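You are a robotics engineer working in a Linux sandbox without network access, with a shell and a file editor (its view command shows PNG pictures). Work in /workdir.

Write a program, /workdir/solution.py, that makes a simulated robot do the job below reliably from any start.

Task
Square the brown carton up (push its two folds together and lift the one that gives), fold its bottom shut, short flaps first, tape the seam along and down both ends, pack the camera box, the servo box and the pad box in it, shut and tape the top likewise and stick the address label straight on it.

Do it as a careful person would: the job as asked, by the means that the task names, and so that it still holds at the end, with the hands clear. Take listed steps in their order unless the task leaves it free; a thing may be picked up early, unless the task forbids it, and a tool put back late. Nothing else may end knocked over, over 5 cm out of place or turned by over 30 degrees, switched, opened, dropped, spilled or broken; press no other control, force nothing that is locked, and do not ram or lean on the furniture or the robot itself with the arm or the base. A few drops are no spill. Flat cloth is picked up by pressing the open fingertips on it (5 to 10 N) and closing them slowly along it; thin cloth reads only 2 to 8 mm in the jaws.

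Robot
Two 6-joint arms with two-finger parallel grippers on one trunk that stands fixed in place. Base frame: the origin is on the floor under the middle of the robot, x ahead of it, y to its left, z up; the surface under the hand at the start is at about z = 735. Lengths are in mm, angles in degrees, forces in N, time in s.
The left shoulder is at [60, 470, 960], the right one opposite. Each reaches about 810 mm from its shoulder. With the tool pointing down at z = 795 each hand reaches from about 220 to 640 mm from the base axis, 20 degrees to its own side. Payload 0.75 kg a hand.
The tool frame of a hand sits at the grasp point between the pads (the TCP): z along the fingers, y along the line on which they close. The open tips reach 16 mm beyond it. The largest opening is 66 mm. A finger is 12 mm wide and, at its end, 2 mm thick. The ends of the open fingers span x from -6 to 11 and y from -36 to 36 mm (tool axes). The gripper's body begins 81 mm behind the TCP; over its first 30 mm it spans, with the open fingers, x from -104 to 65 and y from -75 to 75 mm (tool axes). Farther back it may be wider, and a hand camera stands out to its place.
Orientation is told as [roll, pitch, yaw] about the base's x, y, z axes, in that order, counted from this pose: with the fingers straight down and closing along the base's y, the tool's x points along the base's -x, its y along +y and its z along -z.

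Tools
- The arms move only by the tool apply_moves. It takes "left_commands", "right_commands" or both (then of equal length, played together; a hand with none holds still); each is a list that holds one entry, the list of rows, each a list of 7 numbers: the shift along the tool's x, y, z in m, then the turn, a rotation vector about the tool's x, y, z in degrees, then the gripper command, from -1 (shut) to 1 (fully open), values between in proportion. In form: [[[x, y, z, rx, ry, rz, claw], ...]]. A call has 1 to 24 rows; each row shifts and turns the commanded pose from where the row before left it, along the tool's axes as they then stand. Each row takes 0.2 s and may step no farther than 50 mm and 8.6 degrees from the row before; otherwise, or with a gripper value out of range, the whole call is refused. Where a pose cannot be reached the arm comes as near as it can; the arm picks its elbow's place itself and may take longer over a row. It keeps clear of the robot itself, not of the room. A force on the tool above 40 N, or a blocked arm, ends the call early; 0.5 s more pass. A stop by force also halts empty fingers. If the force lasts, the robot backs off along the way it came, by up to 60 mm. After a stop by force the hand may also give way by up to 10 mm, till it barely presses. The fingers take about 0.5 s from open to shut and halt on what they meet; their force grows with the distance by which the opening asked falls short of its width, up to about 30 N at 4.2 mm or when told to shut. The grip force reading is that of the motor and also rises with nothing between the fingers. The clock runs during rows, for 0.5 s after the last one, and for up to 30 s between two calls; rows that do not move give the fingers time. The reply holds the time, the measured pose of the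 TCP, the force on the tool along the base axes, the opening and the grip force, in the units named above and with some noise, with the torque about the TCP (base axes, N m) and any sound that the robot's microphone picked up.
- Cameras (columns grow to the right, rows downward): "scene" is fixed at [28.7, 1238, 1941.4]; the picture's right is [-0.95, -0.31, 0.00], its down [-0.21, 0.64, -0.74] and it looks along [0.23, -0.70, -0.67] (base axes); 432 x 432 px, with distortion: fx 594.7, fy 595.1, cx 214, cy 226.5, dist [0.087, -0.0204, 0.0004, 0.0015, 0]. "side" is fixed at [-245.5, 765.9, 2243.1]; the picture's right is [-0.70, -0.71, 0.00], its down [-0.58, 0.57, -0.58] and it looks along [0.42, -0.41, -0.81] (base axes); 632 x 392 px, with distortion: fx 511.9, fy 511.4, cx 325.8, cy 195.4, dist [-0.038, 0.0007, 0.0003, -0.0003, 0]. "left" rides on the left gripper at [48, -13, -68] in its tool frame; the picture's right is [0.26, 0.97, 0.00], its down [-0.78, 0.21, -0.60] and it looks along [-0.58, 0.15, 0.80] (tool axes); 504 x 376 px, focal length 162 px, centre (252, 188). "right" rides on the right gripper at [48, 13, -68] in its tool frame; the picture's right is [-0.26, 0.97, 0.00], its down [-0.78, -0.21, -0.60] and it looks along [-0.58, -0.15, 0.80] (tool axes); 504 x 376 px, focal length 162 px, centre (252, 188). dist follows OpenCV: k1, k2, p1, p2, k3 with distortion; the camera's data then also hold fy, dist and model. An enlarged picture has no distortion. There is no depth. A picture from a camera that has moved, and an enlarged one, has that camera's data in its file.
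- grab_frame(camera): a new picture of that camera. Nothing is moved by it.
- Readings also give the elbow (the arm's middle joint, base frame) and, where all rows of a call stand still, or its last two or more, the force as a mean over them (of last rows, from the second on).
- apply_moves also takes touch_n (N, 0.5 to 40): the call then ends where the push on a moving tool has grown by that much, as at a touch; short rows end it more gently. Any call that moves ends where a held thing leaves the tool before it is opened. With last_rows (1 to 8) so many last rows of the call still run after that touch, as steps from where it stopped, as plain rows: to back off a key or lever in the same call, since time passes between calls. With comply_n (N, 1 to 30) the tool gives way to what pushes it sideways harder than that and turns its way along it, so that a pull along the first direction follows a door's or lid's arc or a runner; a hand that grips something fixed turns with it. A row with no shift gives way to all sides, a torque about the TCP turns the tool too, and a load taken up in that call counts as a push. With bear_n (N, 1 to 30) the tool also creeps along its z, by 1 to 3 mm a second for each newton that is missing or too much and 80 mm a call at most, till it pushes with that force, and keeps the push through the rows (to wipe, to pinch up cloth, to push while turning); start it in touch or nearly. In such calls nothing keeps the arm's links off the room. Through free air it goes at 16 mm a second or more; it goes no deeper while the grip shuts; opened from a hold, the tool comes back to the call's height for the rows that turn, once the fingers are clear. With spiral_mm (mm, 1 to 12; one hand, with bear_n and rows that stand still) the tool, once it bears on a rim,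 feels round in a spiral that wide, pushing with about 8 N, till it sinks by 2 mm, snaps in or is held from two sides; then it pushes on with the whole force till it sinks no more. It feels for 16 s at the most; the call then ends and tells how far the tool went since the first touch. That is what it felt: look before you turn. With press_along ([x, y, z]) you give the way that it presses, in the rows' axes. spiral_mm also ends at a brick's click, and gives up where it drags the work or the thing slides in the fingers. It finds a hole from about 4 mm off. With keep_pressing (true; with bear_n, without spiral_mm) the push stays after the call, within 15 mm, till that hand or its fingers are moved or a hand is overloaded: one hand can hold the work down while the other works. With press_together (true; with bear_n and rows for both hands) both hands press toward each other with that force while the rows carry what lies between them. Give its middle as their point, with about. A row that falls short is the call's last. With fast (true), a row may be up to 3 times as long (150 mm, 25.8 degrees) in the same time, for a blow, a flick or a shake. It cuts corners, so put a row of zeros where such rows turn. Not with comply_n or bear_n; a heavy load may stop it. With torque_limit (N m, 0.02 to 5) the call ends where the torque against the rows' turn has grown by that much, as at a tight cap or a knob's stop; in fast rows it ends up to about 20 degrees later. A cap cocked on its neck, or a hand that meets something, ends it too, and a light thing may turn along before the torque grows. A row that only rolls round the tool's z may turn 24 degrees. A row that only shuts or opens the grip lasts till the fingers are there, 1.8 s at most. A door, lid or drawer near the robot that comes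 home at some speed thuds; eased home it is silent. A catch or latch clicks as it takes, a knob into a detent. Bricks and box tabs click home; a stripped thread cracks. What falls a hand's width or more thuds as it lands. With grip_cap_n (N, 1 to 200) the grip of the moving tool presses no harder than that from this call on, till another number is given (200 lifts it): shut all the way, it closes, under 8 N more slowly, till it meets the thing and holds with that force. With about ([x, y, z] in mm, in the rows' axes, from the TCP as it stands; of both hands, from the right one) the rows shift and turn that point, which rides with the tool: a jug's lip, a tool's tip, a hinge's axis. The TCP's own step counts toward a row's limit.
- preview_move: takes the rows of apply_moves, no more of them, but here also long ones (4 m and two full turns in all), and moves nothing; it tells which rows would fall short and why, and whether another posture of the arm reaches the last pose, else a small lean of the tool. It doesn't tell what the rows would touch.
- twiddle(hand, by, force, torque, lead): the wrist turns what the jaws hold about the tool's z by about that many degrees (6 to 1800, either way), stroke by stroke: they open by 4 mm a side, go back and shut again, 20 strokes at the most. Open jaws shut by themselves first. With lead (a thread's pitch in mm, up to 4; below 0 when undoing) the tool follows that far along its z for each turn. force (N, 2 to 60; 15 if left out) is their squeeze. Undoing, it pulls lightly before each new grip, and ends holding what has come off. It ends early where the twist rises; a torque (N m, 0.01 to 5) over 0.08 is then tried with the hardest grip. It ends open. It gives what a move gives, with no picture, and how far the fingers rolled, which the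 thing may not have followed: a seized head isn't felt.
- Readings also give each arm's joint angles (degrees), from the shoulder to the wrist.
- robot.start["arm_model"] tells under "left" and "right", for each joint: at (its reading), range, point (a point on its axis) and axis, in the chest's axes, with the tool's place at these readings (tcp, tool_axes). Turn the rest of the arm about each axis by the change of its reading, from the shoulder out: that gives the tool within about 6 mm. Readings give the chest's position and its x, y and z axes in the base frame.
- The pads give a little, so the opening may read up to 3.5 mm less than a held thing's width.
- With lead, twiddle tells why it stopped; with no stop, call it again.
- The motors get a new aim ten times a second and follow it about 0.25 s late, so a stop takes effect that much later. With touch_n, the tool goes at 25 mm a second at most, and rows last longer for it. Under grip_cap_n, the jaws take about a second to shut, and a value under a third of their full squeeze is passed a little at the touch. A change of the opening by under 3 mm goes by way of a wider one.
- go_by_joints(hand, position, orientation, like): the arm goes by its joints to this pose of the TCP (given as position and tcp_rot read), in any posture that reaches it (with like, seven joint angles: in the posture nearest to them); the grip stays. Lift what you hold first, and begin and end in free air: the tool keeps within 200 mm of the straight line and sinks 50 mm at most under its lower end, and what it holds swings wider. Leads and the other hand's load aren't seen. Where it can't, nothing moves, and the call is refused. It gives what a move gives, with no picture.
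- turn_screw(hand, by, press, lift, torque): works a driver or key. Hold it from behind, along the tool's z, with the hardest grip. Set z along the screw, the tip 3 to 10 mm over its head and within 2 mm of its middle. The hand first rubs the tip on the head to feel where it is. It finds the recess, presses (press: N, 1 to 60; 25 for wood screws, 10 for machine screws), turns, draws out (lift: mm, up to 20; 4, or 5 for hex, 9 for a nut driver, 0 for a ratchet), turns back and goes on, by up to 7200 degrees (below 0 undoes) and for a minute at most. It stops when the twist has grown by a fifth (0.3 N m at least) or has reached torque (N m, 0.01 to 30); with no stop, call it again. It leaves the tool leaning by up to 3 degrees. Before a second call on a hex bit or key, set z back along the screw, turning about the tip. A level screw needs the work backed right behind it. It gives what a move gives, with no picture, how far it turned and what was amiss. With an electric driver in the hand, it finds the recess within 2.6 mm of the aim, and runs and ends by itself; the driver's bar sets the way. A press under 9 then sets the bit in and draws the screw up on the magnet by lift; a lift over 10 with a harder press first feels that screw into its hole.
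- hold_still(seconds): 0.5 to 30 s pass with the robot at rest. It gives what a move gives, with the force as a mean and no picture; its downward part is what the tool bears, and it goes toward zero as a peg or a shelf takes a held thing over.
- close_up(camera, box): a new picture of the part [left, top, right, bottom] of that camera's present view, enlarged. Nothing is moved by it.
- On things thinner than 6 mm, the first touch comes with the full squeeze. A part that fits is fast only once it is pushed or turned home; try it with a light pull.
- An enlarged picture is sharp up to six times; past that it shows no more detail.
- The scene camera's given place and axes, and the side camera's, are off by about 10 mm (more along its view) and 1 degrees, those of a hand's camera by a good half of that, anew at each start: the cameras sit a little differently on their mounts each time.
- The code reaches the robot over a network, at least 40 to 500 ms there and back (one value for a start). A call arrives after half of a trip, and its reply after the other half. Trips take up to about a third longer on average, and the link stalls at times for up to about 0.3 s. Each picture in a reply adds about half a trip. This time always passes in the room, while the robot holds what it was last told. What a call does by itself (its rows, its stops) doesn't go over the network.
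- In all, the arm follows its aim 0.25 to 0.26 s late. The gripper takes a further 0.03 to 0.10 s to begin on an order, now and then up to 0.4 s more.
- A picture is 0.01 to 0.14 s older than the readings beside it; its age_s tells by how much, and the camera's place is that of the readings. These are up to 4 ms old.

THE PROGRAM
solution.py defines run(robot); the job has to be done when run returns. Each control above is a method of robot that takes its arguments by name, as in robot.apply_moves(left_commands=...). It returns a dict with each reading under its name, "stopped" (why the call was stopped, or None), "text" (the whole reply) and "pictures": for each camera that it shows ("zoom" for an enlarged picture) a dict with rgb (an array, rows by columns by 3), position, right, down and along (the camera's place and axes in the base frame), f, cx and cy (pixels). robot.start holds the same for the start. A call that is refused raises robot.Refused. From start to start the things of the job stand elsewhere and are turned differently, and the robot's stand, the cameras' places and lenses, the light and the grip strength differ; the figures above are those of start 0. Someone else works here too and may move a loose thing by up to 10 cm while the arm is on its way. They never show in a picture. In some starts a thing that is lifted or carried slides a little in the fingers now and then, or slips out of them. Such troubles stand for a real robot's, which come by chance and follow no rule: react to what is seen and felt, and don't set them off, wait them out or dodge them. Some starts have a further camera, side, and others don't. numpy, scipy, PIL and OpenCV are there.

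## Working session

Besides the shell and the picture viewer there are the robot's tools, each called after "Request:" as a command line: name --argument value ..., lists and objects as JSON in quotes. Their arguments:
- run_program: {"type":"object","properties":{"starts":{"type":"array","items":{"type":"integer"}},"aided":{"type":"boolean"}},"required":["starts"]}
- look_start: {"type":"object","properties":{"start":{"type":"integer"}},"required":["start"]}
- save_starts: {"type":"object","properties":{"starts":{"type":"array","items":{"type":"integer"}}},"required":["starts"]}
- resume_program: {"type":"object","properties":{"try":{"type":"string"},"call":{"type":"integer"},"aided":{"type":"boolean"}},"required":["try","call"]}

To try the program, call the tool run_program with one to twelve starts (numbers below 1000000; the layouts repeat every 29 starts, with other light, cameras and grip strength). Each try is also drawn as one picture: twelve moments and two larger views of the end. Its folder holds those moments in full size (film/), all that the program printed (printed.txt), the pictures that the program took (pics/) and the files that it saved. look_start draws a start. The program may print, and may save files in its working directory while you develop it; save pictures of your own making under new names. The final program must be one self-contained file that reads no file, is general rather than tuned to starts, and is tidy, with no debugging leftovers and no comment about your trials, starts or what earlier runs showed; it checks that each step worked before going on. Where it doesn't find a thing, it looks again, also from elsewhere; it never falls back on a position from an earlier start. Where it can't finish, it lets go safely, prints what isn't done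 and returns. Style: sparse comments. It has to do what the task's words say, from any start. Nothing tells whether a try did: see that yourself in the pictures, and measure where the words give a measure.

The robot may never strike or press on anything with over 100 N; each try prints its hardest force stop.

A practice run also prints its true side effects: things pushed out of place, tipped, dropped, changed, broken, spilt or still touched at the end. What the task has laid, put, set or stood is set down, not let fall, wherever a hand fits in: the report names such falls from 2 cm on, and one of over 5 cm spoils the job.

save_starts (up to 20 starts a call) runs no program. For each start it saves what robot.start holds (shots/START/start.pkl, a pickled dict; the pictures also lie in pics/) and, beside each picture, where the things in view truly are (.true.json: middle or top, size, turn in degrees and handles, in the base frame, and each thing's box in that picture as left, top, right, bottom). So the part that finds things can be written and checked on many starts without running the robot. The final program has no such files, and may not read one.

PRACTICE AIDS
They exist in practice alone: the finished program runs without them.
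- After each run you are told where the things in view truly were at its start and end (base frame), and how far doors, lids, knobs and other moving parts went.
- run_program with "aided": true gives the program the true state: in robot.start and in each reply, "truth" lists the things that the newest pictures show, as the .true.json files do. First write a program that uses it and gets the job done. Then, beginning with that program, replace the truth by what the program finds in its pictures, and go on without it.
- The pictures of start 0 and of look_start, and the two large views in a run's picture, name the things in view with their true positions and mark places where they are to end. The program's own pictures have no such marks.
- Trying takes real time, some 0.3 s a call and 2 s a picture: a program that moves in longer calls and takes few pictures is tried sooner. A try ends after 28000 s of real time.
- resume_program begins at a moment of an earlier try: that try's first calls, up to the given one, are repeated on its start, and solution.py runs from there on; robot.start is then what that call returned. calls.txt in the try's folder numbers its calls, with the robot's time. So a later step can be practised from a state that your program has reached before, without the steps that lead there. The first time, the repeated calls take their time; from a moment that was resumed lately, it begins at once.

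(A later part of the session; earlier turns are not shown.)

```bash
cd /workdir; cat dev/src/a_geometry.py dev/src/b_vision.py
```

```text
"""Makes up a carton, packs three boxes in it, tapes it shut and labels it. Units: mm, degrees, N."""
import re
from contextlib import suppress
from itertools import product
from typing import Callable, NamedTuple

import cv2
import numpy as np
from scipy import ndimage
from scipy.spatial.transform import Rotation

LEFT, RIGHT = 'left', 'right'
SIDE = {LEFT: 1, RIGHT: -1}
OTHER = {LEFT: RIGHT, RIGHT: LEFT}
EX, EY, EZ = np.eye(3)
ZERO = np.zeros(3)
TABLE = 735.0
norm = np.linalg.norm


class Trouble(Exception):
    """A step did not go as planned."""


class Refusal(Trouble):
    """The robot turned a call down, and nothing moved."""


# ---------------------------------------------------------------- geometry

def vec(*values):
    return np.array(values, float)


def unit(v):
    return v / norm(v)


def sin(angle):
    return np.sin(np.radians(angle))


def cos(angle):
    return np.cos(np.radians(angle))


def level(heading):
    return vec(cos(heading), sin(heading), 0)


def heading(v):
    return np.degrees(np.arctan2(v[1], v[0]))


def wrap(angle, period=360):
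    return (angle + period / 2) % period - period / 2


def turn(rotation_vector):
    return cv2.Rodrigues(np.radians(rotation_vector))[0]


def turn_between(R0, R1):
    return np.degrees(Rotation.from_matrix(R0.T @ R1).as_rotvec())


def leaning(direction, angle):
    """Straight down, swung toward a level direction."""
    return direction * sin(angle) - EZ * cos(angle)


def aim(z, x):
    y = unit(np.cross(z, x))
    return np.c_[np.cross(y, unit(z)), y, unit(z)]


class Frame(NamedTuple):
    """A level frame with the axes e (along) and w (across, to the left of e)."""
    x: float
    y: float
    yaw: float
    z: float = TABLE

    @property
    def e(self):
        return level(self.yaw)

    @property
    def w(self):
        return level(self.yaw + 90)

    @property
    def R(self):
        return turn(self.yaw * EZ)

    def at(self, along=0, across=0, up=0):
        return vec(self.x, self.y, self.z + up) + along * self.e + across * self.w

    def shifted(self, along, across=0, yaw=0):
        return Frame(*self.at(along, across)[:2], self.yaw + yaw, self.z)

    def toward(self, other, share):
        return Frame(*(vec(*self) + share * (vec(*other) - vec(*self))))

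    def near(self, other, mm, degrees):
        return np.hypot(self.x - other.x, self.y - other.y) < mm and abs(wrap(self.yaw - other.yaw, 180)) < degrees


class Pose(NamedTuple):
    """Where a hand is to be, its opening (None keeps it) and the force that it is to exert."""
    hand: str
    p: np.ndarray
    R: np.ndarray
    jaw: float = None
    push: np.ndarray = ZERO

    def moved(self, shift):
        return self._replace(p=self.p + shift, push=ZERO)

    def opened(self, jaw):
        return self._replace(jaw=jaw)


TIP = vec(2.5, 0, 16)


def fingertip(hand, point, R, normal=ZERO, jaw=0, force=0):
    """The pose whose fingertips touch a surface with this outward normal."""
    stand_off = 5.1 * abs(normal @ R[:, 0]) + 2 * abs(normal @ R[:, 1])
    return Pose(hand, point + stand_off * normal - R @ TIP, R, jaw, -force * normal)


# ---------------------------------------------------------------- kinematics

UPPER_ARM, FOREARM, HAND = vec(59.55, 0, 300), 300.0, 200.0
LOWEST, HIGHEST = vec(-175, -104, 2, -175, -105, -175), vec(175, 70, 178, 175, 126, 175)
FLANGE = np.array([EZ, EY, -EX])
DOWN = np.diag([-1.0, 1.0, -1.0])


def shoulder(hand):
    return vec(60, 470 * SIDE[hand], 960)


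def chain(hand, q):
    """The tool's place and axes, and the axis and a pivot of each joint."""
    mirror = -SIDE[hand]
    R1 = turn(mirror * q[0] * EZ)
    R3 = R1 @ turn((q[1] + q[2] - 90) * EY)
    R4 = R3 @ turn(mirror * q[3] * EX)
    R6 = R4 @ turn(q[4] * EY) @ turn(mirror * q[5] * EX)
    base = shoulder(hand)
    elbow = base + R1 @ turn(q[1] * EY) @ UPPER_ARM
    wrist = elbow + FOREARM * R3[:, 0]
    axes = np.array([mirror * EZ, R1[:, 1], R1[:, 1], mirror * R3[:, 0], R4[:, 1], mirror * R6[:, 0]])
    return wrist + HAND * R6[:, 0], R6 @ FLANGE, axes, np.array([base, base, elbow, wrist, wrist, wrist])


def forward(hand, q):
    return Pose(hand, *chain(hand, q)[:2])


def wrist_reach(pose):
    return pose.p - HAND * pose.R[:, 2] - shoulder(pose.hand)


def postures(pose):
    """Both sets of joint angles that give a pose; out of reach, the arm is stretched toward it."""
    mirror, reach, upper = -SIDE[pose.hand], wrist_reach(pose), norm(UPPER_ARM)
    out, yaw = norm(reach[:2]), heading(reach)
    corner = (upper ** 2 + reach @ reach - FOREARM ** 2) / (2 * upper * norm(reach))
    lean = heading((reach[2], out)) - np.degrees(np.arccos(np.clip(corner, -1, 1)))
    slope = lean + wrap(heading((reach[2] - upper * cos(lean), out - upper * sin(lean))) - lean)
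    lift = lean - heading(UPPER_ARM[::-2])
    M = (turn(yaw * EZ) @ turn((slope - 90) * EY)).T @ pose.R @ FLANGE.T
    twist, bend, roll = heading((-M[2, 0], M[1, 0])), np.degrees(np.arccos(np.clip(M[0, 0], -1, 1))), heading(M[0, :0:-1])
    return [vec(mirror * yaw, lift, slope - lift, mirror * wrap(twist + flip), sign * bend, mirror * wrap(roll + flip))
            for flip, sign in ((0, 1), (180, -1))]


def inverse(pose, near):
    options = postures(pose)
    for q in options:
        q[3:] = near[3:] + wrap(q[3:] - near[3:])
    return min(options, key=lambda q: np.abs(q - near).sum())


def headroom(q):
    return min((q - LOWEST).min(), (HIGHEST - q).min())


def easiest_posture(path):
    """How far a path of poses keeps from joint limits and singularities, and the posture to begin it in."""
    steps = [path[0]]
    for a, b in zip(path, path[1:]):
        swing = turn_between(a.R, b.R)
        count = int(max(norm(b.p - a.p) / 60, norm(swing) / 15)) + 1
        steps += [Pose(a.hand, a.p + t * (b.p - a.p), a.R @ turn(t * swing)) for t in np.arange(1, count + 1) / count]
    rated = []
    for first in postures(path[0]):
        q, ease = first, 40
        for pose in steps:
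            q = inverse(pose, q)
            ease = min(ease, headroom(q), abs(q[4]) - 5, (600 - norm(wrist_reach(pose))) / 2)
        rated.append((ease, first))
    return max(rated, key=lambda r: r[0])


def easiest(options, legs):
    """The first option that leaves the arms enough freedom, or else the most; legs gives its poses for one or both."""
    return max(options, key=lambda option: min(18, *(easiest_posture(path)[0] for path in zip(*legs(option)))))


def within_reach(pose, axis=None, limit=588):
    """Leans the hand about its fingertips, if need be about a given axis, till the arm reaches it."""
    tip = pose.p + pose.R @ TIP
    for _ in range(45):
        reach = wrist_reach(pose)
        if norm(reach) < limit:
            break
        about = np.cross(pose.R[:, 2], reach)
        R = turn(unit(about) if axis is None else np.sign(about @ axis) * axis) @ pose.R
        pose = pose._replace(p=tip - R @ TIP, R=R)
    return pose


def torques(axes, pivots, point, force):
    return (axes * np.cross(point - pivots, force)).sum(1) / 1000


def levers(hand, q):
    """The joint torques of a unit weight each at the elbow, the wrist and the gripper."""
    p, R, axes, pivots = chain(hand, q)
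    masses = (pivots[2], 2), (pivots[3], 3), (p - R @ vec(10, 0, 100), 6)
    return sum(torques(axes, pivots, point, -EZ) * (np.arange(6) < joints) for point, joints in masses)


# ---------------------------------------------------------------- shapes

class Solid:
    """A block or a disc about its own origin, with points and tangents along its edges."""

    def __init__(self, outline, height, step, is_round=False):
        count = len(outline)
        self.is_round = is_round
        self.corners = np.array([(x, y, z) for z in (-height / 2, height / 2) for x, y in outline])
        self.half = np.abs(self.corners).max(0)
        edges = [(k + i, k + (i + 1) % count) for k in (0, count) for i in range(count)]
        points, tangents = [], []
        for a, b in self.corners[edges + [(i, i + count) for i in range(count)]]:
            pieces = round(norm(b - a) / step)
            points += [a + (b - a) * (i + .5) / pieces for i in range(pieces)]
            tangents += [unit(b - a)] * pieces
        self.points, self.tangents = np.array(points), np.array(tangents)

    def distance(self, points):
        beyond = np.abs(points) - self.half
        if self.is_round:
            beyond = np.stack([norm(points[..., :2], axis=-1) - self.half[0], beyond[..., 2]], -1)
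        return norm(np.maximum(beyond, 0), axis=-1) + np.minimum(beyond.max(-1), 0)


def block(x, y, z, step=10):
    return Solid(vec((-x, -y), (x, -y), (x, y), (-x, y)) / 2, z, step)


def disc(radius, height, step=8):
    return Solid([radius * level(a)[:2] for a in range(0, 360, 12)], height, step, True)


def placed(parts, R, origin):
    """A shape is a list of parts: (solid, axes, middle)."""
    return [(solid, R @ axes, origin + R @ middle) for solid, axes, middle in parts]


def upright(solid, *middle):
    return solid, np.eye(3), vec(*middle)


def edge_points(parts):
    return np.vstack([solid.points @ axes.T + middle for solid, axes, middle in parts])


def distance(parts, points):
    return np.min([solid.distance((points - middle) @ axes) for solid, axes, middle in parts], 0)


CARD, FLAP, LONG, SHORT = 3.5, 76, 220, 150
END, FLANK = LONG / 2 + CARD / 2, SHORT / 2 + CARD / 2
RIM_BOTTOM_UP, RIM_UPRIGHT = TABLE + 176.5, TABLE + 102.5
WALLS = block(LONG, CARD, 101, 12), block(SHORT, CARD, 94, 12)
FLAPS = block(LONG - 3, CARD, FLAP, 12), block(SHORT - 8, CARD, FLAP, 12)


def carton(shear, upper, lower):
    """The tube along z. Walls count anticlockwise from the long one at -y; a flap folded inward is at 90."""
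    parts, corner = [], -LONG / 2 * EX - SHORT / 2 * level(shear)
    for i, direction in enumerate((0, shear, 180, 180 + shear)):
        wall, axes = WALLS[i % 2], turn(direction * EZ)
        middle = corner + axes @ vec(wall.half[0], -CARD / 2, 0)
        corner = corner + 2 * wall.half[0] * axes[:, 0]
        parts.append((wall, axes, middle))
        for end, angle in ((1, upper[i]), (-1, lower[i])):
            flap = axes @ turn(-end * angle * EX)
            parts.append((FLAPS[i % 2], flap, middle + end * (wall.half[2] * EZ + FLAP / 2 * flap[:, 2])))
    return parts


def lying_carton(x):
    """x: the middle and heading of the wall on the table, and the angle of the short walls."""
    frame, shear = Frame(*x[:3]), x[3]
    middle = frame.at(SHORT / 2 * cos(shear), 0, CARD + SHORT / 2 * sin(shear))
    return placed(carton(shear, [0] * 4, [0] * 4), np.c_[frame.e, EZ, -frame.w], middle)


def standing_carton(x, rim):
    """x: middle, heading, shear and the angles of the upper flaps."""
    frame, lower = Frame(*x[:3], rim), 90 * (rim == RIM_UPRIGHT)
    return placed(carton(x[3], x[4:], [lower] * 4), frame.R, frame.at(up=-50.5))


GUN_HEIGHT, LABEL_HEIGHT = TABLE + 29, TABLE + 75
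GUN_RED = [upright(block(129, 20.5, 28, 14), -87, -17, -1.4), upright(block(4, 20.6, 28.1, 3), -149.6, -17, -1.4),
           upright(disc(38.3, 3, 4), 38, 10.5, 23.4)]
GUN_BODY = [GUN_RED[0], upright(disc(53, 58, 12), 38, 10.5, 0), upright(block(75, 45, 56, 12), 116.5, -40, 0)]
GUN_GRIP, GUN_ROLLER, GUN_IN_HAND = vec(-35, -16.5, 0), vec(142, -49, 0), np.diag([1.0, -1.0, -1.0])
LABEL = [upright(block(100, 76, .3, 5), 0, 0, 0)]
FEEDER = [upright(block(120, 118, 75), 33, 0, -37.5)]
BOXES = {'camera box': (90, 52, 34), 'servo box': (75, 45, 40), 'pad box': (65, 42, 32)}
GRIPPER = [upright(block(56, 150, 30, 20), 0, 0, -96), upright(block(17, 44, 20, 20), 56.5, 0, -80),
           upright(block(49, 42, 40, 20), -79.5, 0, -115), upright(block(60, 70, 110, 25), 0, 0, -165)]
FINGERS = [upright(block(24, 50, 97, 25), 2.5, 0, -32.5)]
GRIPPER_POINTS = np.vstack([edge_points(GRIPPER)] + [solid.corners + middle for solid, _, middle in GRIPPER])


def hand_points(pose):
    gap = 33 if pose.jaw is None else pose.jaw / 2
    fingers = [TIP + (x * (5.1 + .2 * back), y * (gap + 2 + .41 * back), -back)
               for back, x, y in product((0, 20, 40, 60), (-1, 1), (-1, 1))]
    return np.vstack([GRIPPER_POINTS, fingers]) @ pose.R.T + pose.p


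# ---------------------------------------------------------------- colours

def tint(rgb):
    rgb = rgb + 3
    total = rgb.sum(-1)
    return (rgb[..., 0] - rgb[..., 2]) / total, rgb[..., 1] / total - 1 / 3, total


def brown(rgb):
    warm, green, total = tint(rgb)
    return (warm > .085) & (green > -.05) & (green < .04) & (total > 90)


def blue(rgb):
    warm, green, total = tint(rgb)
    return (warm < -.06) & (np.abs(green + .005) < .025) & (total > 90)


def red(rgb):
    warm, green, total = tint(rgb)
    pure = rgb[..., 1] - rgb[..., 2] < .25 * (rgb[..., 0] - rgb[..., 2])
    return (warm > .14) & (green < -.05) & pure & (total > 60)


def rosy(rgb):
    """Red, even in glare."""
    r, g, b = np.moveaxis(rgb, -1, 0)
    return (r - g > .12 * r + 5) & (g - b < .3 * (r - b))


def teal(rgb):
    warm, green, total = tint(rgb)
    return (warm < -.12) & (green > .04) & (total > 50)


def purple(rgb):
    warm, green, total = tint(rgb)
    return (warm < -.1) & (green < -.05) & (total > 50)


def white(rgb):
    warm, green, total = tint(rgb)
    return (np.abs(warm - .01) < .06) & (np.abs(green) < .025) & (total > 430)


def black(rgb):
    return (rgb.sum(-1) < 200) & (np.ptp(rgb, axis=-1) < 8 + .2 * rgb.max(-1))


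def either(*colours):
    return lambda rgb: np.any([colour(rgb) for colour in colours], 0)


def neither(*colours):
    return lambda rgb: ~np.any([colour(rgb) for colour in colours], 0)


class Look(NamedTuple):
    """A thing's telling colour, and the colours inside and outside its outline."""
    colour: Callable
    inside: Callable
    outside: Callable


FLAT_LOOK = Look(brown, brown, blue)
CARTON_LOOK = Look(brown, brown, neither(brown, black))
GUN_LOOK = Look(red, red, neither(red, black))
HELD_GUN_LOOK = Look(rosy, rosy, neither(rosy))
LABEL_LOOK = Look(white, white, neither(white))
BOX_LOOKS = {name: Look(colour, either(colour, white), either(blue, brown))
             for name, colour in zip(BOXES, (teal, purple, red))}


# ---------------------------------------------------------------- vision

FIXED_ERRORS = [12, 12, 12, 1, 1, 1]
ARM_ERRORS = [5, 5, 5, .6, .6, .6, .8, .6, .5, 3, 1.5, 3]
PICTURE_ERRORS = [.7, .7, .7, .1, .1, .1]
CELL = 5
GRID = np.stack(np.meshgrid(np.arange(150, 950, CELL), np.arange(-700, 750, CELL), [0.0], indexing='ij'), -1)[:, :, 0]


class Rig:
    """Corrections to each camera's mount (shift, turn) and, for the hands, to the joint readings."""

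    def __init__(self, cameras):
        self.slots, self.spread = {}, []
        for camera in cameras:
            errors = ARM_ERRORS if camera in SIDE else FIXED_ERRORS
            self.slots[camera] = slice(len(self.spread), len(self.spread) + len(errors))
            self.spread = self.spread + errors
        self.values = np.zeros(len(self.spread))

    def __getitem__(self, camera):
        return self.values[self.slots[camera]]


class View:
    """A picture and the corrected place of its camera."""

    def __init__(self, rig, camera, picture, joints=None):
        self.rig, self.camera, self.joints = rig, camera, joints
        self.rgb = picture['rgb'].astype('f4')
        self.size = vec(*self.rgb.shape[1::-1])
        self.focal, self.centre = float(picture['f']), vec(picture['cx'], picture['cy']) - .5
        u, _, v = np.linalg.svd(np.c_[picture['right'], picture['down'], picture['along']])
        p, R = (ZERO, np.eye(3)) if joints is None else chain(camera, joints)[:2]
        self.mount = R.T @ (vec(*picture['position']) - p), R.T @ u @ v
        self.place(np.zeros(6))

    def place(self, slack):
        errors, self.slack = self.rig[self.camera], slack
        self.carrier = (ZERO, np.eye(3)) if self.joints is None else chain(self.camera, self.joints + errors[6:])
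        p, R = self.carrier[:2]
        self.position = p + R @ (self.mount[0] + errors[:3]) + slack[:3]
        self.R = turn(slack[3:]) @ R @ turn(errors[3:6]) @ self.mount[1]

    def jacobian(self):
        """How the camera shifts and turns with the rig's values."""
        J = np.zeros((6, len(self.rig.values)))
        own = J[:, self.rig.slots[self.camera]]
        own[:3, :3] = own[3:, 3:6] = self.carrier[1]
        if self.joints is not None:
            axes, pivots = self.carrier[2:]
            own[:, 6:] = np.c_[np.radians(np.cross(axes, self.position - pivots)), axes].T
        return J

    def project(self, points):
        d = (points - self.position) @ self.R
        return d[..., :2] / np.maximum(d[..., 2:], 1) * self.focal + self.centre, d[..., 2]

    def sample(self, pixels):
        flat = pixels.reshape(-1, pixels.shape[-2], 2).astype('f4')
        rgb = cv2.remap(self.rgb, flat[..., 0], flat[..., 1], cv2.INTER_LINEAR, borderValue=0)
        return rgb.reshape(*pixels.shape[:-1], 3)

    def colours(self, points):
        return self.sample(self.project(points)[0])

    def outline(self, parts):
        """The indices of the edge points on the silhouette, their pixels, outward normals and depths."""
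        points = edge_points(parts)
        pixels, depth = self.project(points)
        along = self.project(points + np.vstack([solid.tangents @ axes.T for solid, axes, _ in parts]))[0] - pixels
        seen = np.flatnonzero((depth > 25) & (pixels > 2).all(1) & (pixels < self.size - 3).all(1))
        normals = along[seen, ::-1] * vec(1, -1) / np.maximum(norm(along[seen], axis=1, keepdims=True), 1e-9)
        probes = pixels[seen] + vec(.2, 3, -.2, -3)[:, None, None] * normals
        covered = np.zeros(probes.shape[:2], bool)
        for solid, axes, middle in parts:
            corners, z = self.project(np.vstack([solid.corners, solid.points]) @ axes.T + middle)
            corners = corners[z > 15] if z.min() < 15 else corners[:len(solid.corners)]
            if len(corners) > 2:
                hull = corners[cv2.convexHull(corners.astype('f4'), returnPoints=False)[:, 0]]
                inward = (np.roll(hull, -1, 0) - hull)[:, ::-1] * vec(-1, 1)
                covered |= (probes @ inward.T >= (hull * inward).sum(1)).all(-1)
        ahead, behind = covered[:2].any(0), covered[2:].any(0)
        normals[ahead] *= -1
        on = ahead != behind
        return seen[on], pixels[seen[on]], normals[on], depth[seen[on]]

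    def match(self, parts, look, reach):
        """The silhouette points that have a fitting colour edge within reach, its pixels and its normals."""
        index, pixels, normals, depth = self.outline(parts)
        self.expected = len(index)
        if not len(index):
            return index, pixels, normals
        reach = (reach * self.focal / depth)[:, None]
        step = np.maximum(reach / 14, .7)
        rgb = self.sample(pixels[:, None] + (np.arange(-17, 18) * step)[..., None] * normals[:, None])
        away = np.abs(np.arange(-14, 15)) * step / (reach + 1)
        score = norm(rgb[:, 2:-4] - rgb[:, 4:-2], axis=2) * (1 - .4 * away) * (away < 1)
        score *= look.inside(rgb[:, :-6]) & look.outside(rgb[:, 6:])
        rows, best = np.arange(len(index)), score.argmax(1)
        ramp = rgb[rows[:, None], best[:, None] + np.arange(7)] - rgb[rows, best + 6][:, None]
        share = np.clip((ramp * ramp[:, :1]).sum(2) / np.maximum((ramp[:, :1] ** 2).sum(2), 1), 0, 1)
        edge = pixels + (best - 17.5 + share.sum(1))[:, None] * step * normals
        found = score[rows, best] > 8
        return index[found], edge[found], normals[found]


def fit(views, shape, look, guess, spread, reaches=(16, 8, 4, 2.5), rig=None):
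    """Fits the parameters of a shape, and the rig if given, to the edges in the views.

    Returns them with the share of the outline that each view confirms."""
    guess, x, count = vec(*guess), vec(*guess), len(guess)
    shared = count + (len(rig.values) if rig else 0)
    prior = np.r_[spread, rig.spread if rig else [], PICTURE_ERRORS * len(views)] ** -2.0
    for view in views:
        view.place(np.zeros(6))
    for reach in reaches:
        matches = [view.match(shape(x), look, reach) for view in views]
        for _ in range(3):
            points = edge_points(shape(x))
            slopes = np.stack([edge_points(shape(x + .01 * d)) - points for d in np.eye(count)], -1) / .01
            normal, support = np.diag(prior), np.zeros(len(views))
            gradient = prior * np.concatenate([x - guess, rig.values if rig else []] + [v.slack for v in views])
            for i, (view, (index, edge, across)) in enumerate(zip(views, matches)):
                pixels, depth = view.project(points[index])
                miss, scale = ((pixels - edge) * across).sum(1), view.focal / depth
                pull = np.c_[across * view.focal, -((pixels - view.centre) * across).sum(1)] / depth[:, None] @ view.R.T
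                camera = -np.c_[pull, np.radians(np.cross(points[index] - view.position, pull))]
                J = np.c_[np.einsum('ni,nij->nj', pull, slopes[index]), camera @ view.jacobian()[:, :shared - count], camera]
                weight = 1 / (np.maximum(.5, reach / 5 * scale) ** 2 + miss ** 2)
                at = np.r_[:shared, shared + 6 * i:shared + 6 * i + 6]
                normal[np.ix_(at, at)] += J.T @ (J * weight[:, None])
                gradient[at] += J.T @ (weight * miss)
                support[i] = (np.abs(miss) < 2 * scale).sum() / max(view.expected, 20)
            step = -np.linalg.solve(normal, gradient)
            x += step[:count]
            if rig:
                rig.values += step[count:shared]
            for view, change in zip(views, step[shared:].reshape(-1, 6)):
                view.place(view.slack + change)
    return x, support


def strip_contrast(view, middle, normal, across):
    """How much redder a strip through a point of the carton is than the card beside it."""
    view.place(np.zeros(6))
    if unit(view.position - middle) @ normal < .15:
        return 0
    line = middle + np.linspace(-10, 10, 5)[:, None] * np.cross(across, normal)
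    strip, card = (view.colours(line + vec(*offsets)[:, None, None] * across).reshape(-1, 3)
                   for offsets in ((-12, -6, 6, 12), (-52, -42, 42, 52)))
    if brown(card).mean() < .5:
        return 0
    redness = [np.median((rgb[:, 0] - rgb[:, 1]) / (rgb[:, :2].sum(1) + 6)) for rgb in (strip, card[brown(card)])]
    return redness[0] - redness[1]


def search(views, shape, look, yaws, near, allowed):
    """The place (x, y, yaw) in the allowed cells where a shape's shadow best covers its colour."""
    plane = GRID + near[2] * EZ
    seen = [view.colours(plane) for view in views]
    seen = [.6 * look.inside(rgb).astype('f4') + .4 * look.colour(rgb).astype('f4') for rgb in seen]
    best = []
    for yaw in yaws:
        parts = shape(vec(near[0], near[1], yaw))
        score = np.zeros(plane.shape[:2], 'f4')
        for view, mask in zip(views, seen):
            stamp = np.zeros((141, 141), 'u1')
            for solid, axes, middle in parts:
                rays = solid.corners @ axes.T + middle - view.position
                shadow = view.position + rays * (near[2] - view.position[2]) / np.minimum(rays[:, 2:], -20)
                cv2.fillConvexPoly(stamp, cv2.convexHull(((shadow - near)[:, 1::-1] / CELL + 70.5).astype('i4')), 1)
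            kernel = (2.0 * stamp - cv2.dilate(stamp, np.ones((7, 7), 'u1'))) / max(stamp.sum(), 1)
            score += cv2.filter2D(mask, -1, kernel.astype('f4'), borderType=cv2.BORDER_CONSTANT)
        cell = np.unravel_index(np.where(allowed, score, -9).argmax(), score.shape)
        best.append((score[cell], *plane[cell][:2], yaw))
    return vec(*max(best)[1:])
```

```bash
cd /workdir; cat dev/src/c_motion.py dev/src/d_poses.py
```

```text
# ---------------------------------------------------------------- motion

GIVE = vec(.35, .28, .12, .8, .3, 4)  # degrees per N m
DETOURS = (12, 0), (25, 0), (12, 25), (25, 25), (25, 50), (40, 50)


def claw(opening):
    return float(np.clip(opening / 33 - 1, -1, 1))


def between(q0, q1, step):
    count = int(np.abs(q1 - q0).max() / step) + 1
    return [q0 + t * (q1 - q0) for t in np.arange(1, count + 1) / count]


class Arm:
    """Turns true joint angles into commands that allow for the joints' offsets, sag and friction."""

    def __init__(self, hand, rig):
        self.hand, self.rig = hand, rig
        self.jaw, self.weight, self.contact = 66, 0, TIP
        self.way = np.zeros(6)

    def restart(self, q, command):
        self.q, self.command, self.trim, self.push = q, command, np.zeros(6), ZERO

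    @property
    def goal(self):
        return forward(self.hand, self.q)._replace(jaw=self.jaw, push=self.push)

    def solve(self, pose, near):
        q = inverse(pose, near)
        if headroom(q) < 0 or norm(forward(self.hand, q).p - pose.p) > 2:
            raise Trouble(f'the {self.hand} hand cannot reach {pose.p.round()}')
        return q

    def corrected(self):
        p, R, axes, pivots = chain(self.hand, self.q)
        own, load = levers(self.hand, self.q), torques(axes, pivots, p + 60 * R[:, 0], -self.weight * EZ)
        sag = own * vec(0, 1.05, .5, 5, 3, 0) + vec(.04, .2, .1, 0, -.08, .1) + GIVE * load
        friction = vec(.22, .4 + .75 * abs(own[1]) + .13 * abs(load[1]), .5, .22, .32, .3)
        lead = GIVE * torques(axes, pivots, p + R @ self.contact, self.push)
        q = self.q - self.rig[self.hand][6:] - sag + friction * self.way + self.trim + lead
        return np.clip(q, LOWEST + .3, HIGHEST - .3)

    def row(self, q, jaw, push):
        self.way = np.clip(self.way + (q - self.q) / .15, -1, 1)
        self.trim *= np.exp(-np.abs(q - self.q) / 10)
        self.q, self.jaw, self.push = q, jaw, push
        was, to = self.command, forward(self.hand, self.corrected())
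        shift, swing = was.R.T @ (to.p - was.p), turn_between(was.R, to.R)
        shift, swing = shift / max(1, norm(shift) / 49.5), swing / max(1, norm(swing) / 8.55)
        self.command = Pose(self.hand, was.p + was.R @ shift, was.R @ turn(swing))
        return [*(shift / 1000).tolist(), *swing.tolist(), claw(jaw)]


class Body:
    """The robot's arms and cameras."""

    def __init__(self, robot):
        self.robot, self.reply, self.heard = robot, robot.start, []
        pictures = robot.start['pictures']
        self.rig = Rig(dict.fromkeys([*SIDE, *pictures]))
        self.fixed = [View(self.rig, camera, pictures[camera]) for camera in pictures if camera not in SIDE]
        self.arms = {hand: Arm(hand, self.rig) for hand in SIDE}
        self.restart()

    def call(self, control, **arguments):
        try:
            reply = getattr(self.robot, control)(**arguments)
        except self.robot.Refused as refusal:
            raise Refusal(str(refusal))
        self.reply = {**self.reply, **reply}
        for sounds in re.findall(r'heard: (.*)', reply['text']):
            self.heard += re.findall(r'\w+', sounds)
        return reply

    def reading(self, hand):
        R = Rotation.from_euler('xyz', self.reply[hand + '_tcp_rot'], degrees=True).as_matrix() @ DOWN
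        return Pose(hand, vec(*self.reply[hand + '_position']), R)

    def read_joints(self, hand):
        return inverse(self.reading(hand), np.delete(vec(*self.reply[hand + '_joint angles']), 2))

    def joints(self, hand):
        return self.read_joints(hand) + self.rig[hand][6:]

    def pose(self, hand):
        return forward(hand, self.joints(hand))

    def opening(self, hand):
        return self.reply[hand + '_opening']

    def restart(self):
        for hand, arm in self.arms.items():
            arm.restart(self.joints(hand), self.reading(hand))

    def check(self, hands):
        if self.reply['stopped']:
            self.restart()
            raise Trouble(self.reply['stopped'])
        for hand in hands:
            if norm(self.pose(hand).p - self.arms[hand].goal.p) > 35:
                raise Trouble(f'the {hand} hand is held back')

    def send(self, tracks):
        for i in range(0, max(map(len, tracks.values())), 24):
            self.call('apply_moves', **{hand + '_commands': [[self.arms[hand].row(*step) for step in track[i:i + 24]]]
                                        for hand, track in tracks.items()})
            self.check(tracks)

    def go(self, *legs, speed=150):
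        """Moves in straight lines; a leg is one pose, or a list of one for each hand."""
        legs = [[leg] if isinstance(leg, Pose) else leg for leg in legs]
        now = {pose.hand: self.arms[pose.hand].goal for leg in legs for pose in leg}
        joints, tracks = {hand: self.arms[hand].q for hand in now}, {hand: [] for hand in now}
        for leg in legs:
            to = {**now, **{pose.hand: pose.opened(now[pose.hand].jaw) if pose.jaw is None else pose for pose in leg}}
            swing = {hand: turn_between(now[hand].R, to[hand].R) for hand in now}
            count = 1 + int(max(max(norm(to[hand].p - was.p) / (.2 * speed), norm(swing[hand]) / min(7, speed / 12),
                                    norm(to[hand].push - was.push) / 4) for hand, was in now.items()))
            for t in np.arange(1, count + 1) / count:
                poses = [Pose(hand, was.p + t * (to[hand].p - was.p), was.R @ turn(t * swing[hand])) for hand, was in now.items()]
                solved = {pose.hand: self.arms[pose.hand].solve(pose, joints[pose.hand]) for pose in poses}
                rows = 1 + int(max(np.abs(solved[hand] - joints[hand]).max() for hand in now) / 10)
                for (hand, was), k in product(now.items(), np.arange(1, rows + 1) / rows):
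                    push = was.push + t * (to[hand].push - was.push)
                    tracks[hand].append((joints[hand] + k * (solved[hand] - joints[hand]), to[hand].jaw, push))
                joints = solved
            now = to
        self.send(tracks)

    def swing(self, hand, *stops):
        """Moves by the joints through postures, smoothly enough for a load."""
        track = [self.arms[hand].q]
        for q in stops:
            poses = [forward(hand, track[-1] + t * (q - track[-1])) for t in np.linspace(0, 1, 9)]
            rows = 8 * max(max(norm(a.p - b.p) / 40, norm(turn_between(a.R, b.R)) / 7.5) for a, b in zip(poses, poses[1:]))
            track += between(track[-1], q, min(10, np.abs(q - track[-1]).max() / (rows + 1) + .01))
        self.send({hand: [(q, self.arms[hand].jaw, ZERO) for q in track[1:]]})

    def jump(self, hand, q):
        arm = self.arms[hand]
        was = dict(vars(arm))
        arm.way = np.sign(q - self.joints(hand))
        arm.restart(q, None)
        like = arm.corrected()
        arm.command = forward(hand, like)
        angles = Rotation.from_matrix(arm.command.R @ DOWN).as_euler('xyz', degrees=True)
        try:
            self.call('go_by_joints', hand=hand, position=arm.command.p.tolist(), orientation=angles.tolist(),
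                      like=np.insert(like, 2, 0).tolist())
        except Refusal:
            vars(arm).update(was)
            return False
        self.check([hand])
        return True

    def travel(self, hand, goal, gap):
        """Moves the empty hand to a posture, by a detour where the direct way passes too near to things."""
        arm, other = self.arms[hand], self.arms[OTHER[hand]].goal
        start, other_hand = arm.q, placed(GRIPPER, other.R, other.p)

        def room(joints):
            points = np.vstack([hand_points(forward(hand, q).opened(arm.jaw)) for q in joints])
            return min(gap(points).min(), distance(other_hand, points).min() - 15, points[:, 2].min() - TABLE)

        routes = [[goal]] + [[q - vec(out, lift, 0, 0, 0, 0) for q in (start, goal)] + [goal] for lift, out in DETOURS]
        wanted, rated = min(30, .8 * room([start, goal]) - 2), []
        for route in routes:
            rated.append((room([q for a, b in zip([start] + route, route) for q in between(a, b, 4)]), route))
            if rated[-1][0] >= wanted:
                break
        for stop in max(rated, key=lambda r: r[0])[1]:
            there = np.abs(stop - arm.q).max() < .5
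            for stride in 100, 360, 40:
                there = there or all(self.jump(hand, q) for q in between(arm.q, stop, stride))
            if not there:
                self.swing(hand, stop)

    def trim(self, *hands):
        """Lets the next moves make up for what the free hands now lack of their goals."""
        for hand in hands:
            self.arms[hand].trim += .9 * (self.arms[hand].q - self.joints(hand))

    def jaws(self, hand, opening):
        arm = self.arms[hand]
        self.send({hand: [(arm.q, opening, arm.push)] * 4})
        return self.opening(hand)

    def wait(self, seconds):
        self.call('hold_still', seconds=seconds)

    def view(self, hand):
        picture = self.call('grab_frame', camera=hand)['pictures'][hand]
        return View(self.rig, hand, picture, self.read_joints(hand))

    def look(self, point, radius, hands=SIDE):
        """Views from the hands, and of the place from each fixed camera that has it in its picture."""
        views = [self.view(hand) for hand in hands]
        for wide in self.fixed:
            wide.place(np.zeros(6))
            pixel, depth = wide.project(point)
            low, high = (np.clip(pixel + k * radius * wide.focal / depth, 0, wide.size) for k in (-1, 1))
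            if (high - low).min() > 30:
                zoom = self.call('close_up', camera=wide.camera, box=[int(v) for v in (*low, *high)])
                views.append(View(self.rig, wide.camera, zoom['pictures']['zoom']))
        return views


# ---------------------------------------------------------------- the bench

class Kind(NamedTuple):
    """A loose thing: the parts it is known by, its bulk, the height of its origin and the hand on its side."""
    parts: list
    bulk: list
    z: float
    look: Look
    yaws: range
    hand: str


def box_kind(name, size):
    parts = [upright(block(*size, 5), 0, 0, 0)]
    return Kind(parts, parts, TABLE + size[2] / 2, BOX_LOOKS[name], range(0, 180, 12), LEFT)


FLAT = placed(lying_carton((0, 0, 0, 2)), np.eye(3), -TABLE * EZ)
KINDS = {'carton': Kind(FLAT, [upright(block(377, 253, 12, 25), 75, 0, 6)], TABLE, FLAT_LOOK, range(-176, 0, 8), LEFT),
         'tape gun': Kind(GUN_RED, GUN_BODY, GUN_HEIGHT, GUN_LOOK, range(-180, 180, 10), RIGHT),
         'label': Kind(LABEL, FEEDER, LABEL_HEIGHT, LABEL_LOOK, range(-90, 90, 10), RIGHT),
         **{name: box_kind(name, size) for name, size in BOXES.items()}}


def put(parts, frame):
    return placed(parts, frame.R, frame.at())


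class Bench:
    """The room that things take up. Till it is mapped, the table counts as full."""

    def __init__(self):
        self.field, self.edge = None, None
        self.bulk = {'robot': [upright(block(370, 1200, 100, 100), 0, 0, 783)],
                     'unknown': [upright(block(800, 1500, 90, 100), 600, 0, 780),
                                 upright(block(400, 1500, 300, 100), 790, 0, 880)]}

    def map(self, views):
        """Where no view shows the table and no known thing lies, something stands that rises away from its foot."""
        del self.bulk['unknown']
        table = GRID + TABLE * EZ
        votes = sum(blue(view.colours(table)) * (1 if view.camera in SIDE else 2) for view in views)
        profile = np.median(votes[:, np.abs(GRID[0, :, 1]) < 450], axis=1)
        self.edge = GRID[(profile > .35 * profile.max()).argmax(), 0, 0]
        taken = (votes < 2) & (self.gap(table + 15 * EZ) > 25) & (GRID[..., 0] > self.edge + 20)
        taken = ndimage.binary_opening(taken, iterations=2, border_value=1)
        height = taken * np.minimum(25 + 2 * CELL * ndimage.distance_transform_edt(taken), 280)
        self.field = ndimage.distance_transform_edt(height[::2, ::2, None] <= np.arange(0, 400, 2 * CELL), 2 * CELL)

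    def gap(self, points, *ignored):
        gaps = distance([part for name, parts in self.bulk.items() if name not in ignored for part in parts], points)
        if self.field is None:
            return gaps
        cells = np.moveaxis(points - GRID[0, 0] - TABLE * EZ, -1, 0) / (2 * CELL)
        return np.minimum(gaps, ndimage.map_coordinates(self.field, cells, order=1, mode='nearest') - CELL)


# ---------------------------------------------------------------- poses

def resting(hand):
    return Pose(hand, vec(330, 320 * SIDE[hand], 1040), aim(vec(.05, -.76 * SIDE[hand], -.65), -EX))


def lookout(hand, x=340, y=340):
    return Pose(hand, vec(x, y * SIDE[hand], 1020), aim(leaning(EX, 15), -EX))


def inspecting(rim):
    """The right hand where it sees the carton's top and far end."""
    p = rim.at(215, -150, 130)
    return Pose(RIGHT, p, aim(rim.at(80, 0, -40) - p, -EX))


def calibration_postures(hand, target, gap):
    """Postures of wide variety that look at the target, each followed by the one nearest to it."""
    random, found = np.random.default_rng(0), []
    while len(found) < 12:
        p = vec(random.uniform(280, 520), target[1] + SIDE[hand] * random.uniform(-120, 380), random.uniform(880, 1030))
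        z = unit(target - p + vec(*random.normal(0, 50, 2), 0))
        pose = Pose(hand, p, aim(z, level(random.uniform(0, 360))))
        q = postures(pose)[int(random.random() < .3)]
        if z[2] < -.35 and min(headroom(q), abs(q[4]) - 4, q[2] - 20) > 10 and gap(hand_points(pose)).min() > 25:
            found.append(q)
    ordered = [postures(lookout(hand))[0]]
    while found:
        ordered.append(found.pop(int(np.argmin([norm(q - ordered[-1]) for q in found]))))
    return ordered[1:]


def pressing(hand, point, force=0, jaw=0):
    """Fingertips on a level surface, the hand leaning toward its shoulder."""
    away = level(heading(point - shoulder(hand)))
    R = within_reach(fingertip(hand, point, aim(leaning(away, 10), -away)), limit=575).R
    return fingertip(hand, point, R, EZ, jaw, force)


def dragging(flat, up, force=0):
    return [pressing(hand, flat.at(along, 0, top + up), force) for hand, along, top in ((LEFT, -60, 9), (RIGHT, 190, 12.5))]


def stopping(flat, hand, angle, inward=0):
    """The fingertip that keeps the carton from sliding; it climbs as the wall next to it rises."""
    share = np.clip((angle - 40) / 45, 0, 1)
    R = aim(leaning(flat.e, 25 + 18 * share), -flat.w * SIDE[hand])
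    along, up = 30 * share * level(angle)[:2]
    return fingertip(hand, flat.at(inward - LONG / 2 + along, 0, .5 + up), R, EZ)


def bracing(flat, hand, angle, force=0, off=0):
    """The fingertip low on the wall that leans over the open tube."""
    radial, normal = flat.e * cos(angle) + EZ * sin(angle), EZ * cos(angle) - flat.e * sin(angle)
    R = aim(leaning(flat.e, np.interp(angle, (35, 80), (25, 44))), -flat.w * SIDE[hand])
    return fingertip(hand, flat.at(-LONG / 2, 0, CARD) + 23 * radial + (CARD + off) * normal, R, normal, 0, force)


def lifting(flat, hand, angle, off=0):
    """The fingertip under the wall that ends in the fold that gives."""
    radial, normal = flat.e * cos(angle) + EZ * sin(angle), flat.e * sin(angle) - EZ * cos(angle)
    R = aim(leaning(-flat.e, 30 + 35 * np.clip((angle - 45) / 90, 0, 1)), flat.e)
    return fingertip(hand, flat.at(LONG / 2 + 5, 0, CARD) + 140 * radial + (CARD + off) * normal, R, normal)


def straddling(flat, hand, slant, angle, force=0, off=0):
    """The fingertips on either side of the tube's upper corner, pressing down along its wall."""
    radial, outward = (flat.e * cos(a) + EZ * sin(a) for a in (angle, angle / 2))
    off += (CARD - 12 * cos(angle / 2)) / sin(angle / 2)
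    point = flat.at(LONG / 2, 0, CARD) + SHORT * radial + off * outward
    back = flat.w * SIDE[hand]
    return fingertip(hand, point, aim(-outward - slant * back, back), jaw=24)._replace(push=-force * radial)


def shearing(flat, hand, angle, up, force=0):
    """The fingertips on the wall that lies on top, where they do not tip the tube."""
    point = flat.at(SHORT * cos(angle) + 55, 0, 2 * CARD + SHORT * sin(angle) + up)
    return fingertip(hand, point, aim(leaning(flat.e, 30), -flat.w * SIDE[hand]), EZ, 0, force)


def clamping(middle, roll, gap, force=0):
    """Both open hands against the short walls, rolled about the carton's length."""
    poses = []
    for hand in SIDE:
        inward = middle.e * SIDE[hand]
        R = turn(roll * middle.e) @ aim(leaning(inward, 63), EZ * SIDE[hand])
        poses.append(fingertip(hand, middle.at() - (LONG / 2 + CARD + gap) * inward, R, -inward, 66, force))
    return poses


def tucking(rim, hand, inside, up, lean=12):
    """The fingertips at the short flap on the hand's side, so far inside of its hinge and above it."""
    inward = rim.e * SIDE[hand]
    point = rim.at(0, -8 * (rim.z == RIM_UPRIGHT), up - CARD) - (END - inside) * inward
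    return within_reach(fingertip(hand, point, aim(leaning(inward, lean), -rim.w)), rim.e, 590)


def on_long_flap(rim, hand, R, angle, radius, face):
    """A fingertip on the outer (1) or inner (-1) face of the long flap on the hand's side."""
    inward = -rim.w * SIDE[hand]
    radial, normal = inward * sin(angle) + EZ * cos(angle), face * (EZ * sin(angle) - inward * cos(angle))
    return fingertip(hand, rim.at() - FLANK * inward + radius * radial + 2 * normal, R, normal)


def folding(rim, angle, radius=55):
    return [on_long_flap(rim, LEFT, aim(leaning(level(rim.yaw - 40), 50), -EZ), angle, radius, 1),
            on_long_flap(rim, RIGHT, aim(leaning(level(rim.yaw + 70), 30), EZ), angle, radius, 1)]


def spreading(rim, angle, radius=52):
    axes = {hand: aim(leaning(-rim.w * SIDE[hand], 10), level(rim.yaw + x)) for hand, x in ((LEFT, -90), (RIGHT, 105))}
    return [within_reach(on_long_flap(rim, hand, R, angle, radius, -1)) for hand, R in axes.items()]


def pinching(rim, up, jaw):
    """The left hand at the top edge of the upright long flap on its side."""
    return Pose(LEFT, rim.at(-60, FLANK, 56.5 + up), aim(leaning(rim.e, 50), -EZ), jaw)


def flipping(middle, roll, tilt, gap, force=0):
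    """The left fingertips as a pivot on one long wall, the open right hand turning the other."""
    w, reach = middle.w, SHORT / 2 + CARD + gap
    pivot = aim(leaning(level(middle.yaw - 65), 54), -middle.e)
    crank = turn((roll + 20) * w) @ aim(leaning(w, 90 - tilt), EZ)
    return [fingertip(LEFT, middle.at(0, reach), pivot, w, 0, force),
            fingertip(RIGHT, middle.at(0, -reach), crank, -w, 66, force)]


def on_top(rim, along, across, up):
    return rim.at(along, across, CARD / 2 + up)


def holding(rim, up, force=0):
    """The open left hand on both long flaps."""
    return fingertip(LEFT, on_top(rim, -45, 0, up), aim(leaning(level(rim.yaw - 10), 27), -EZ), EZ, 66, force)


def steadying(rim, up, force=0):
    """The left fingertips on the top, beside the tape."""
    return dabbing(rim, 28, 48, up, force)


class Grip(NamedTuple):
    """A held thing's axes and origin in the tool's frame."""
    R: np.ndarray
    p: np.ndarray

    def pose(self, hand, R, origin, jaw=None):
        """The hand's pose that gives the thing these axes and this origin."""
        tool = R @ self.R.T
        return Pose(hand, origin - tool @ self.p, tool, jaw)

    def slid(self, x, z, pitch, twist=0):
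        R = turn(vec(0, pitch, twist))
        return Grip(R @ self.R, R @ self.p + vec(x, 0, z))


GUN_GRIPPED = Grip(GUN_IN_HAND, -GUN_IN_HAND @ GUN_GRIP)
GUN_WEIGHT = 4.2
FAR_END, NEAR_END = (145, -50, -30), (-125, -50, 56)
WRIST_OVER = vec(25, -5, 105, -25, 10, -20)


def rolling(rim, grip, along, up, lean, push=ZERO, twist=0):
    """The gun upright with its roller's axis at a place over the seam; twist makes up for the pads' give."""
    ahead = rim.e * sin(lean) - EZ * cos(lean)
    R = np.c_[ahead, np.cross(ahead, rim.w), -rim.w]
    pose = grip.pose(RIGHT, R, on_top(rim, along, 0, up) - R @ GUN_ROLLER)
    return pose._replace(R=turn(-twist * rim.w) @ pose.R, push=push)


def carried_points(pose, grip, parts):
    return edge_points(placed(placed(parts, *grip), pose.R, pose.p))


# Along and across the carton, and the hand's lean away from the nearer wall.
SEATS = {'camera box': (31, 10, 0), 'servo box': (-30, -36.5, 10), 'pad box': (-30, 41.5, -10)}
FLOOR = TABLE + 2 * CARD


def box_grips(name, height):
    lean = turn(SEATS[name][2] * EY)
    tools = [lean @ DOWN @ turn(roll * EZ) for roll in (0, 180)]
    return [Grip(tool.T, -tool.T @ vec(0, 0, height / 2 + 1)) for tool in tools]


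def packing(rim, name, grip, height):
    """From over the carton's side down to the box's seat."""
    along, across, _ = SEATS[name]
    seat = FLOOR + height / 2 + .5 - rim.z
    places = (-15, 120, 105), (-10, 0, 95), (.4 * along, .6 * across, seat + 62), (along, across, seat + 46), (along, across, seat)
    return [within_reach(grip.pose(LEFT, turn((rim.yaw + 90) * EZ), rim.at(*place)), limit=594) for place in places]


LABEL_SEAT = 0, -32
# The fingertips' way from the label's seat: along, up, lean and opening.
LAYING = ((-22, 130), (-22, 80), (-25, 55), (-34, 37, 55), (-37, 24, 52), (-38, 18, 50), (-38, 17, 50, 10),
          (-60, 18, 50), (-72, 24, 50), (-72, 80, 50))


def label_seat(rim):
    return rim.shifted(*LABEL_SEAT)._replace(z=rim.z + CARD / 2)


def label_pinch(label, roll, along, up, lean=58, jaw=None):
    """The right hand at the near edge of a label, its jaws above and below it."""
    R = aim(leaning(label.e, lean) * cos(40) + label.w * sin(40), label.w) @ turn(roll * EZ)
    return fingertip(RIGHT, label.at(along, 0, up), R, jaw=jaw)


def dabbing(rim, along, across, up, force=0):
    point = on_top(rim, along, across, up)
    R = within_reach(fingertip(LEFT, point, aim(leaning(level(rim.yaw - 60), 34), -EZ)), limit=580).R
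    return fingertip(LEFT, point, R, EZ, 0, force)
```

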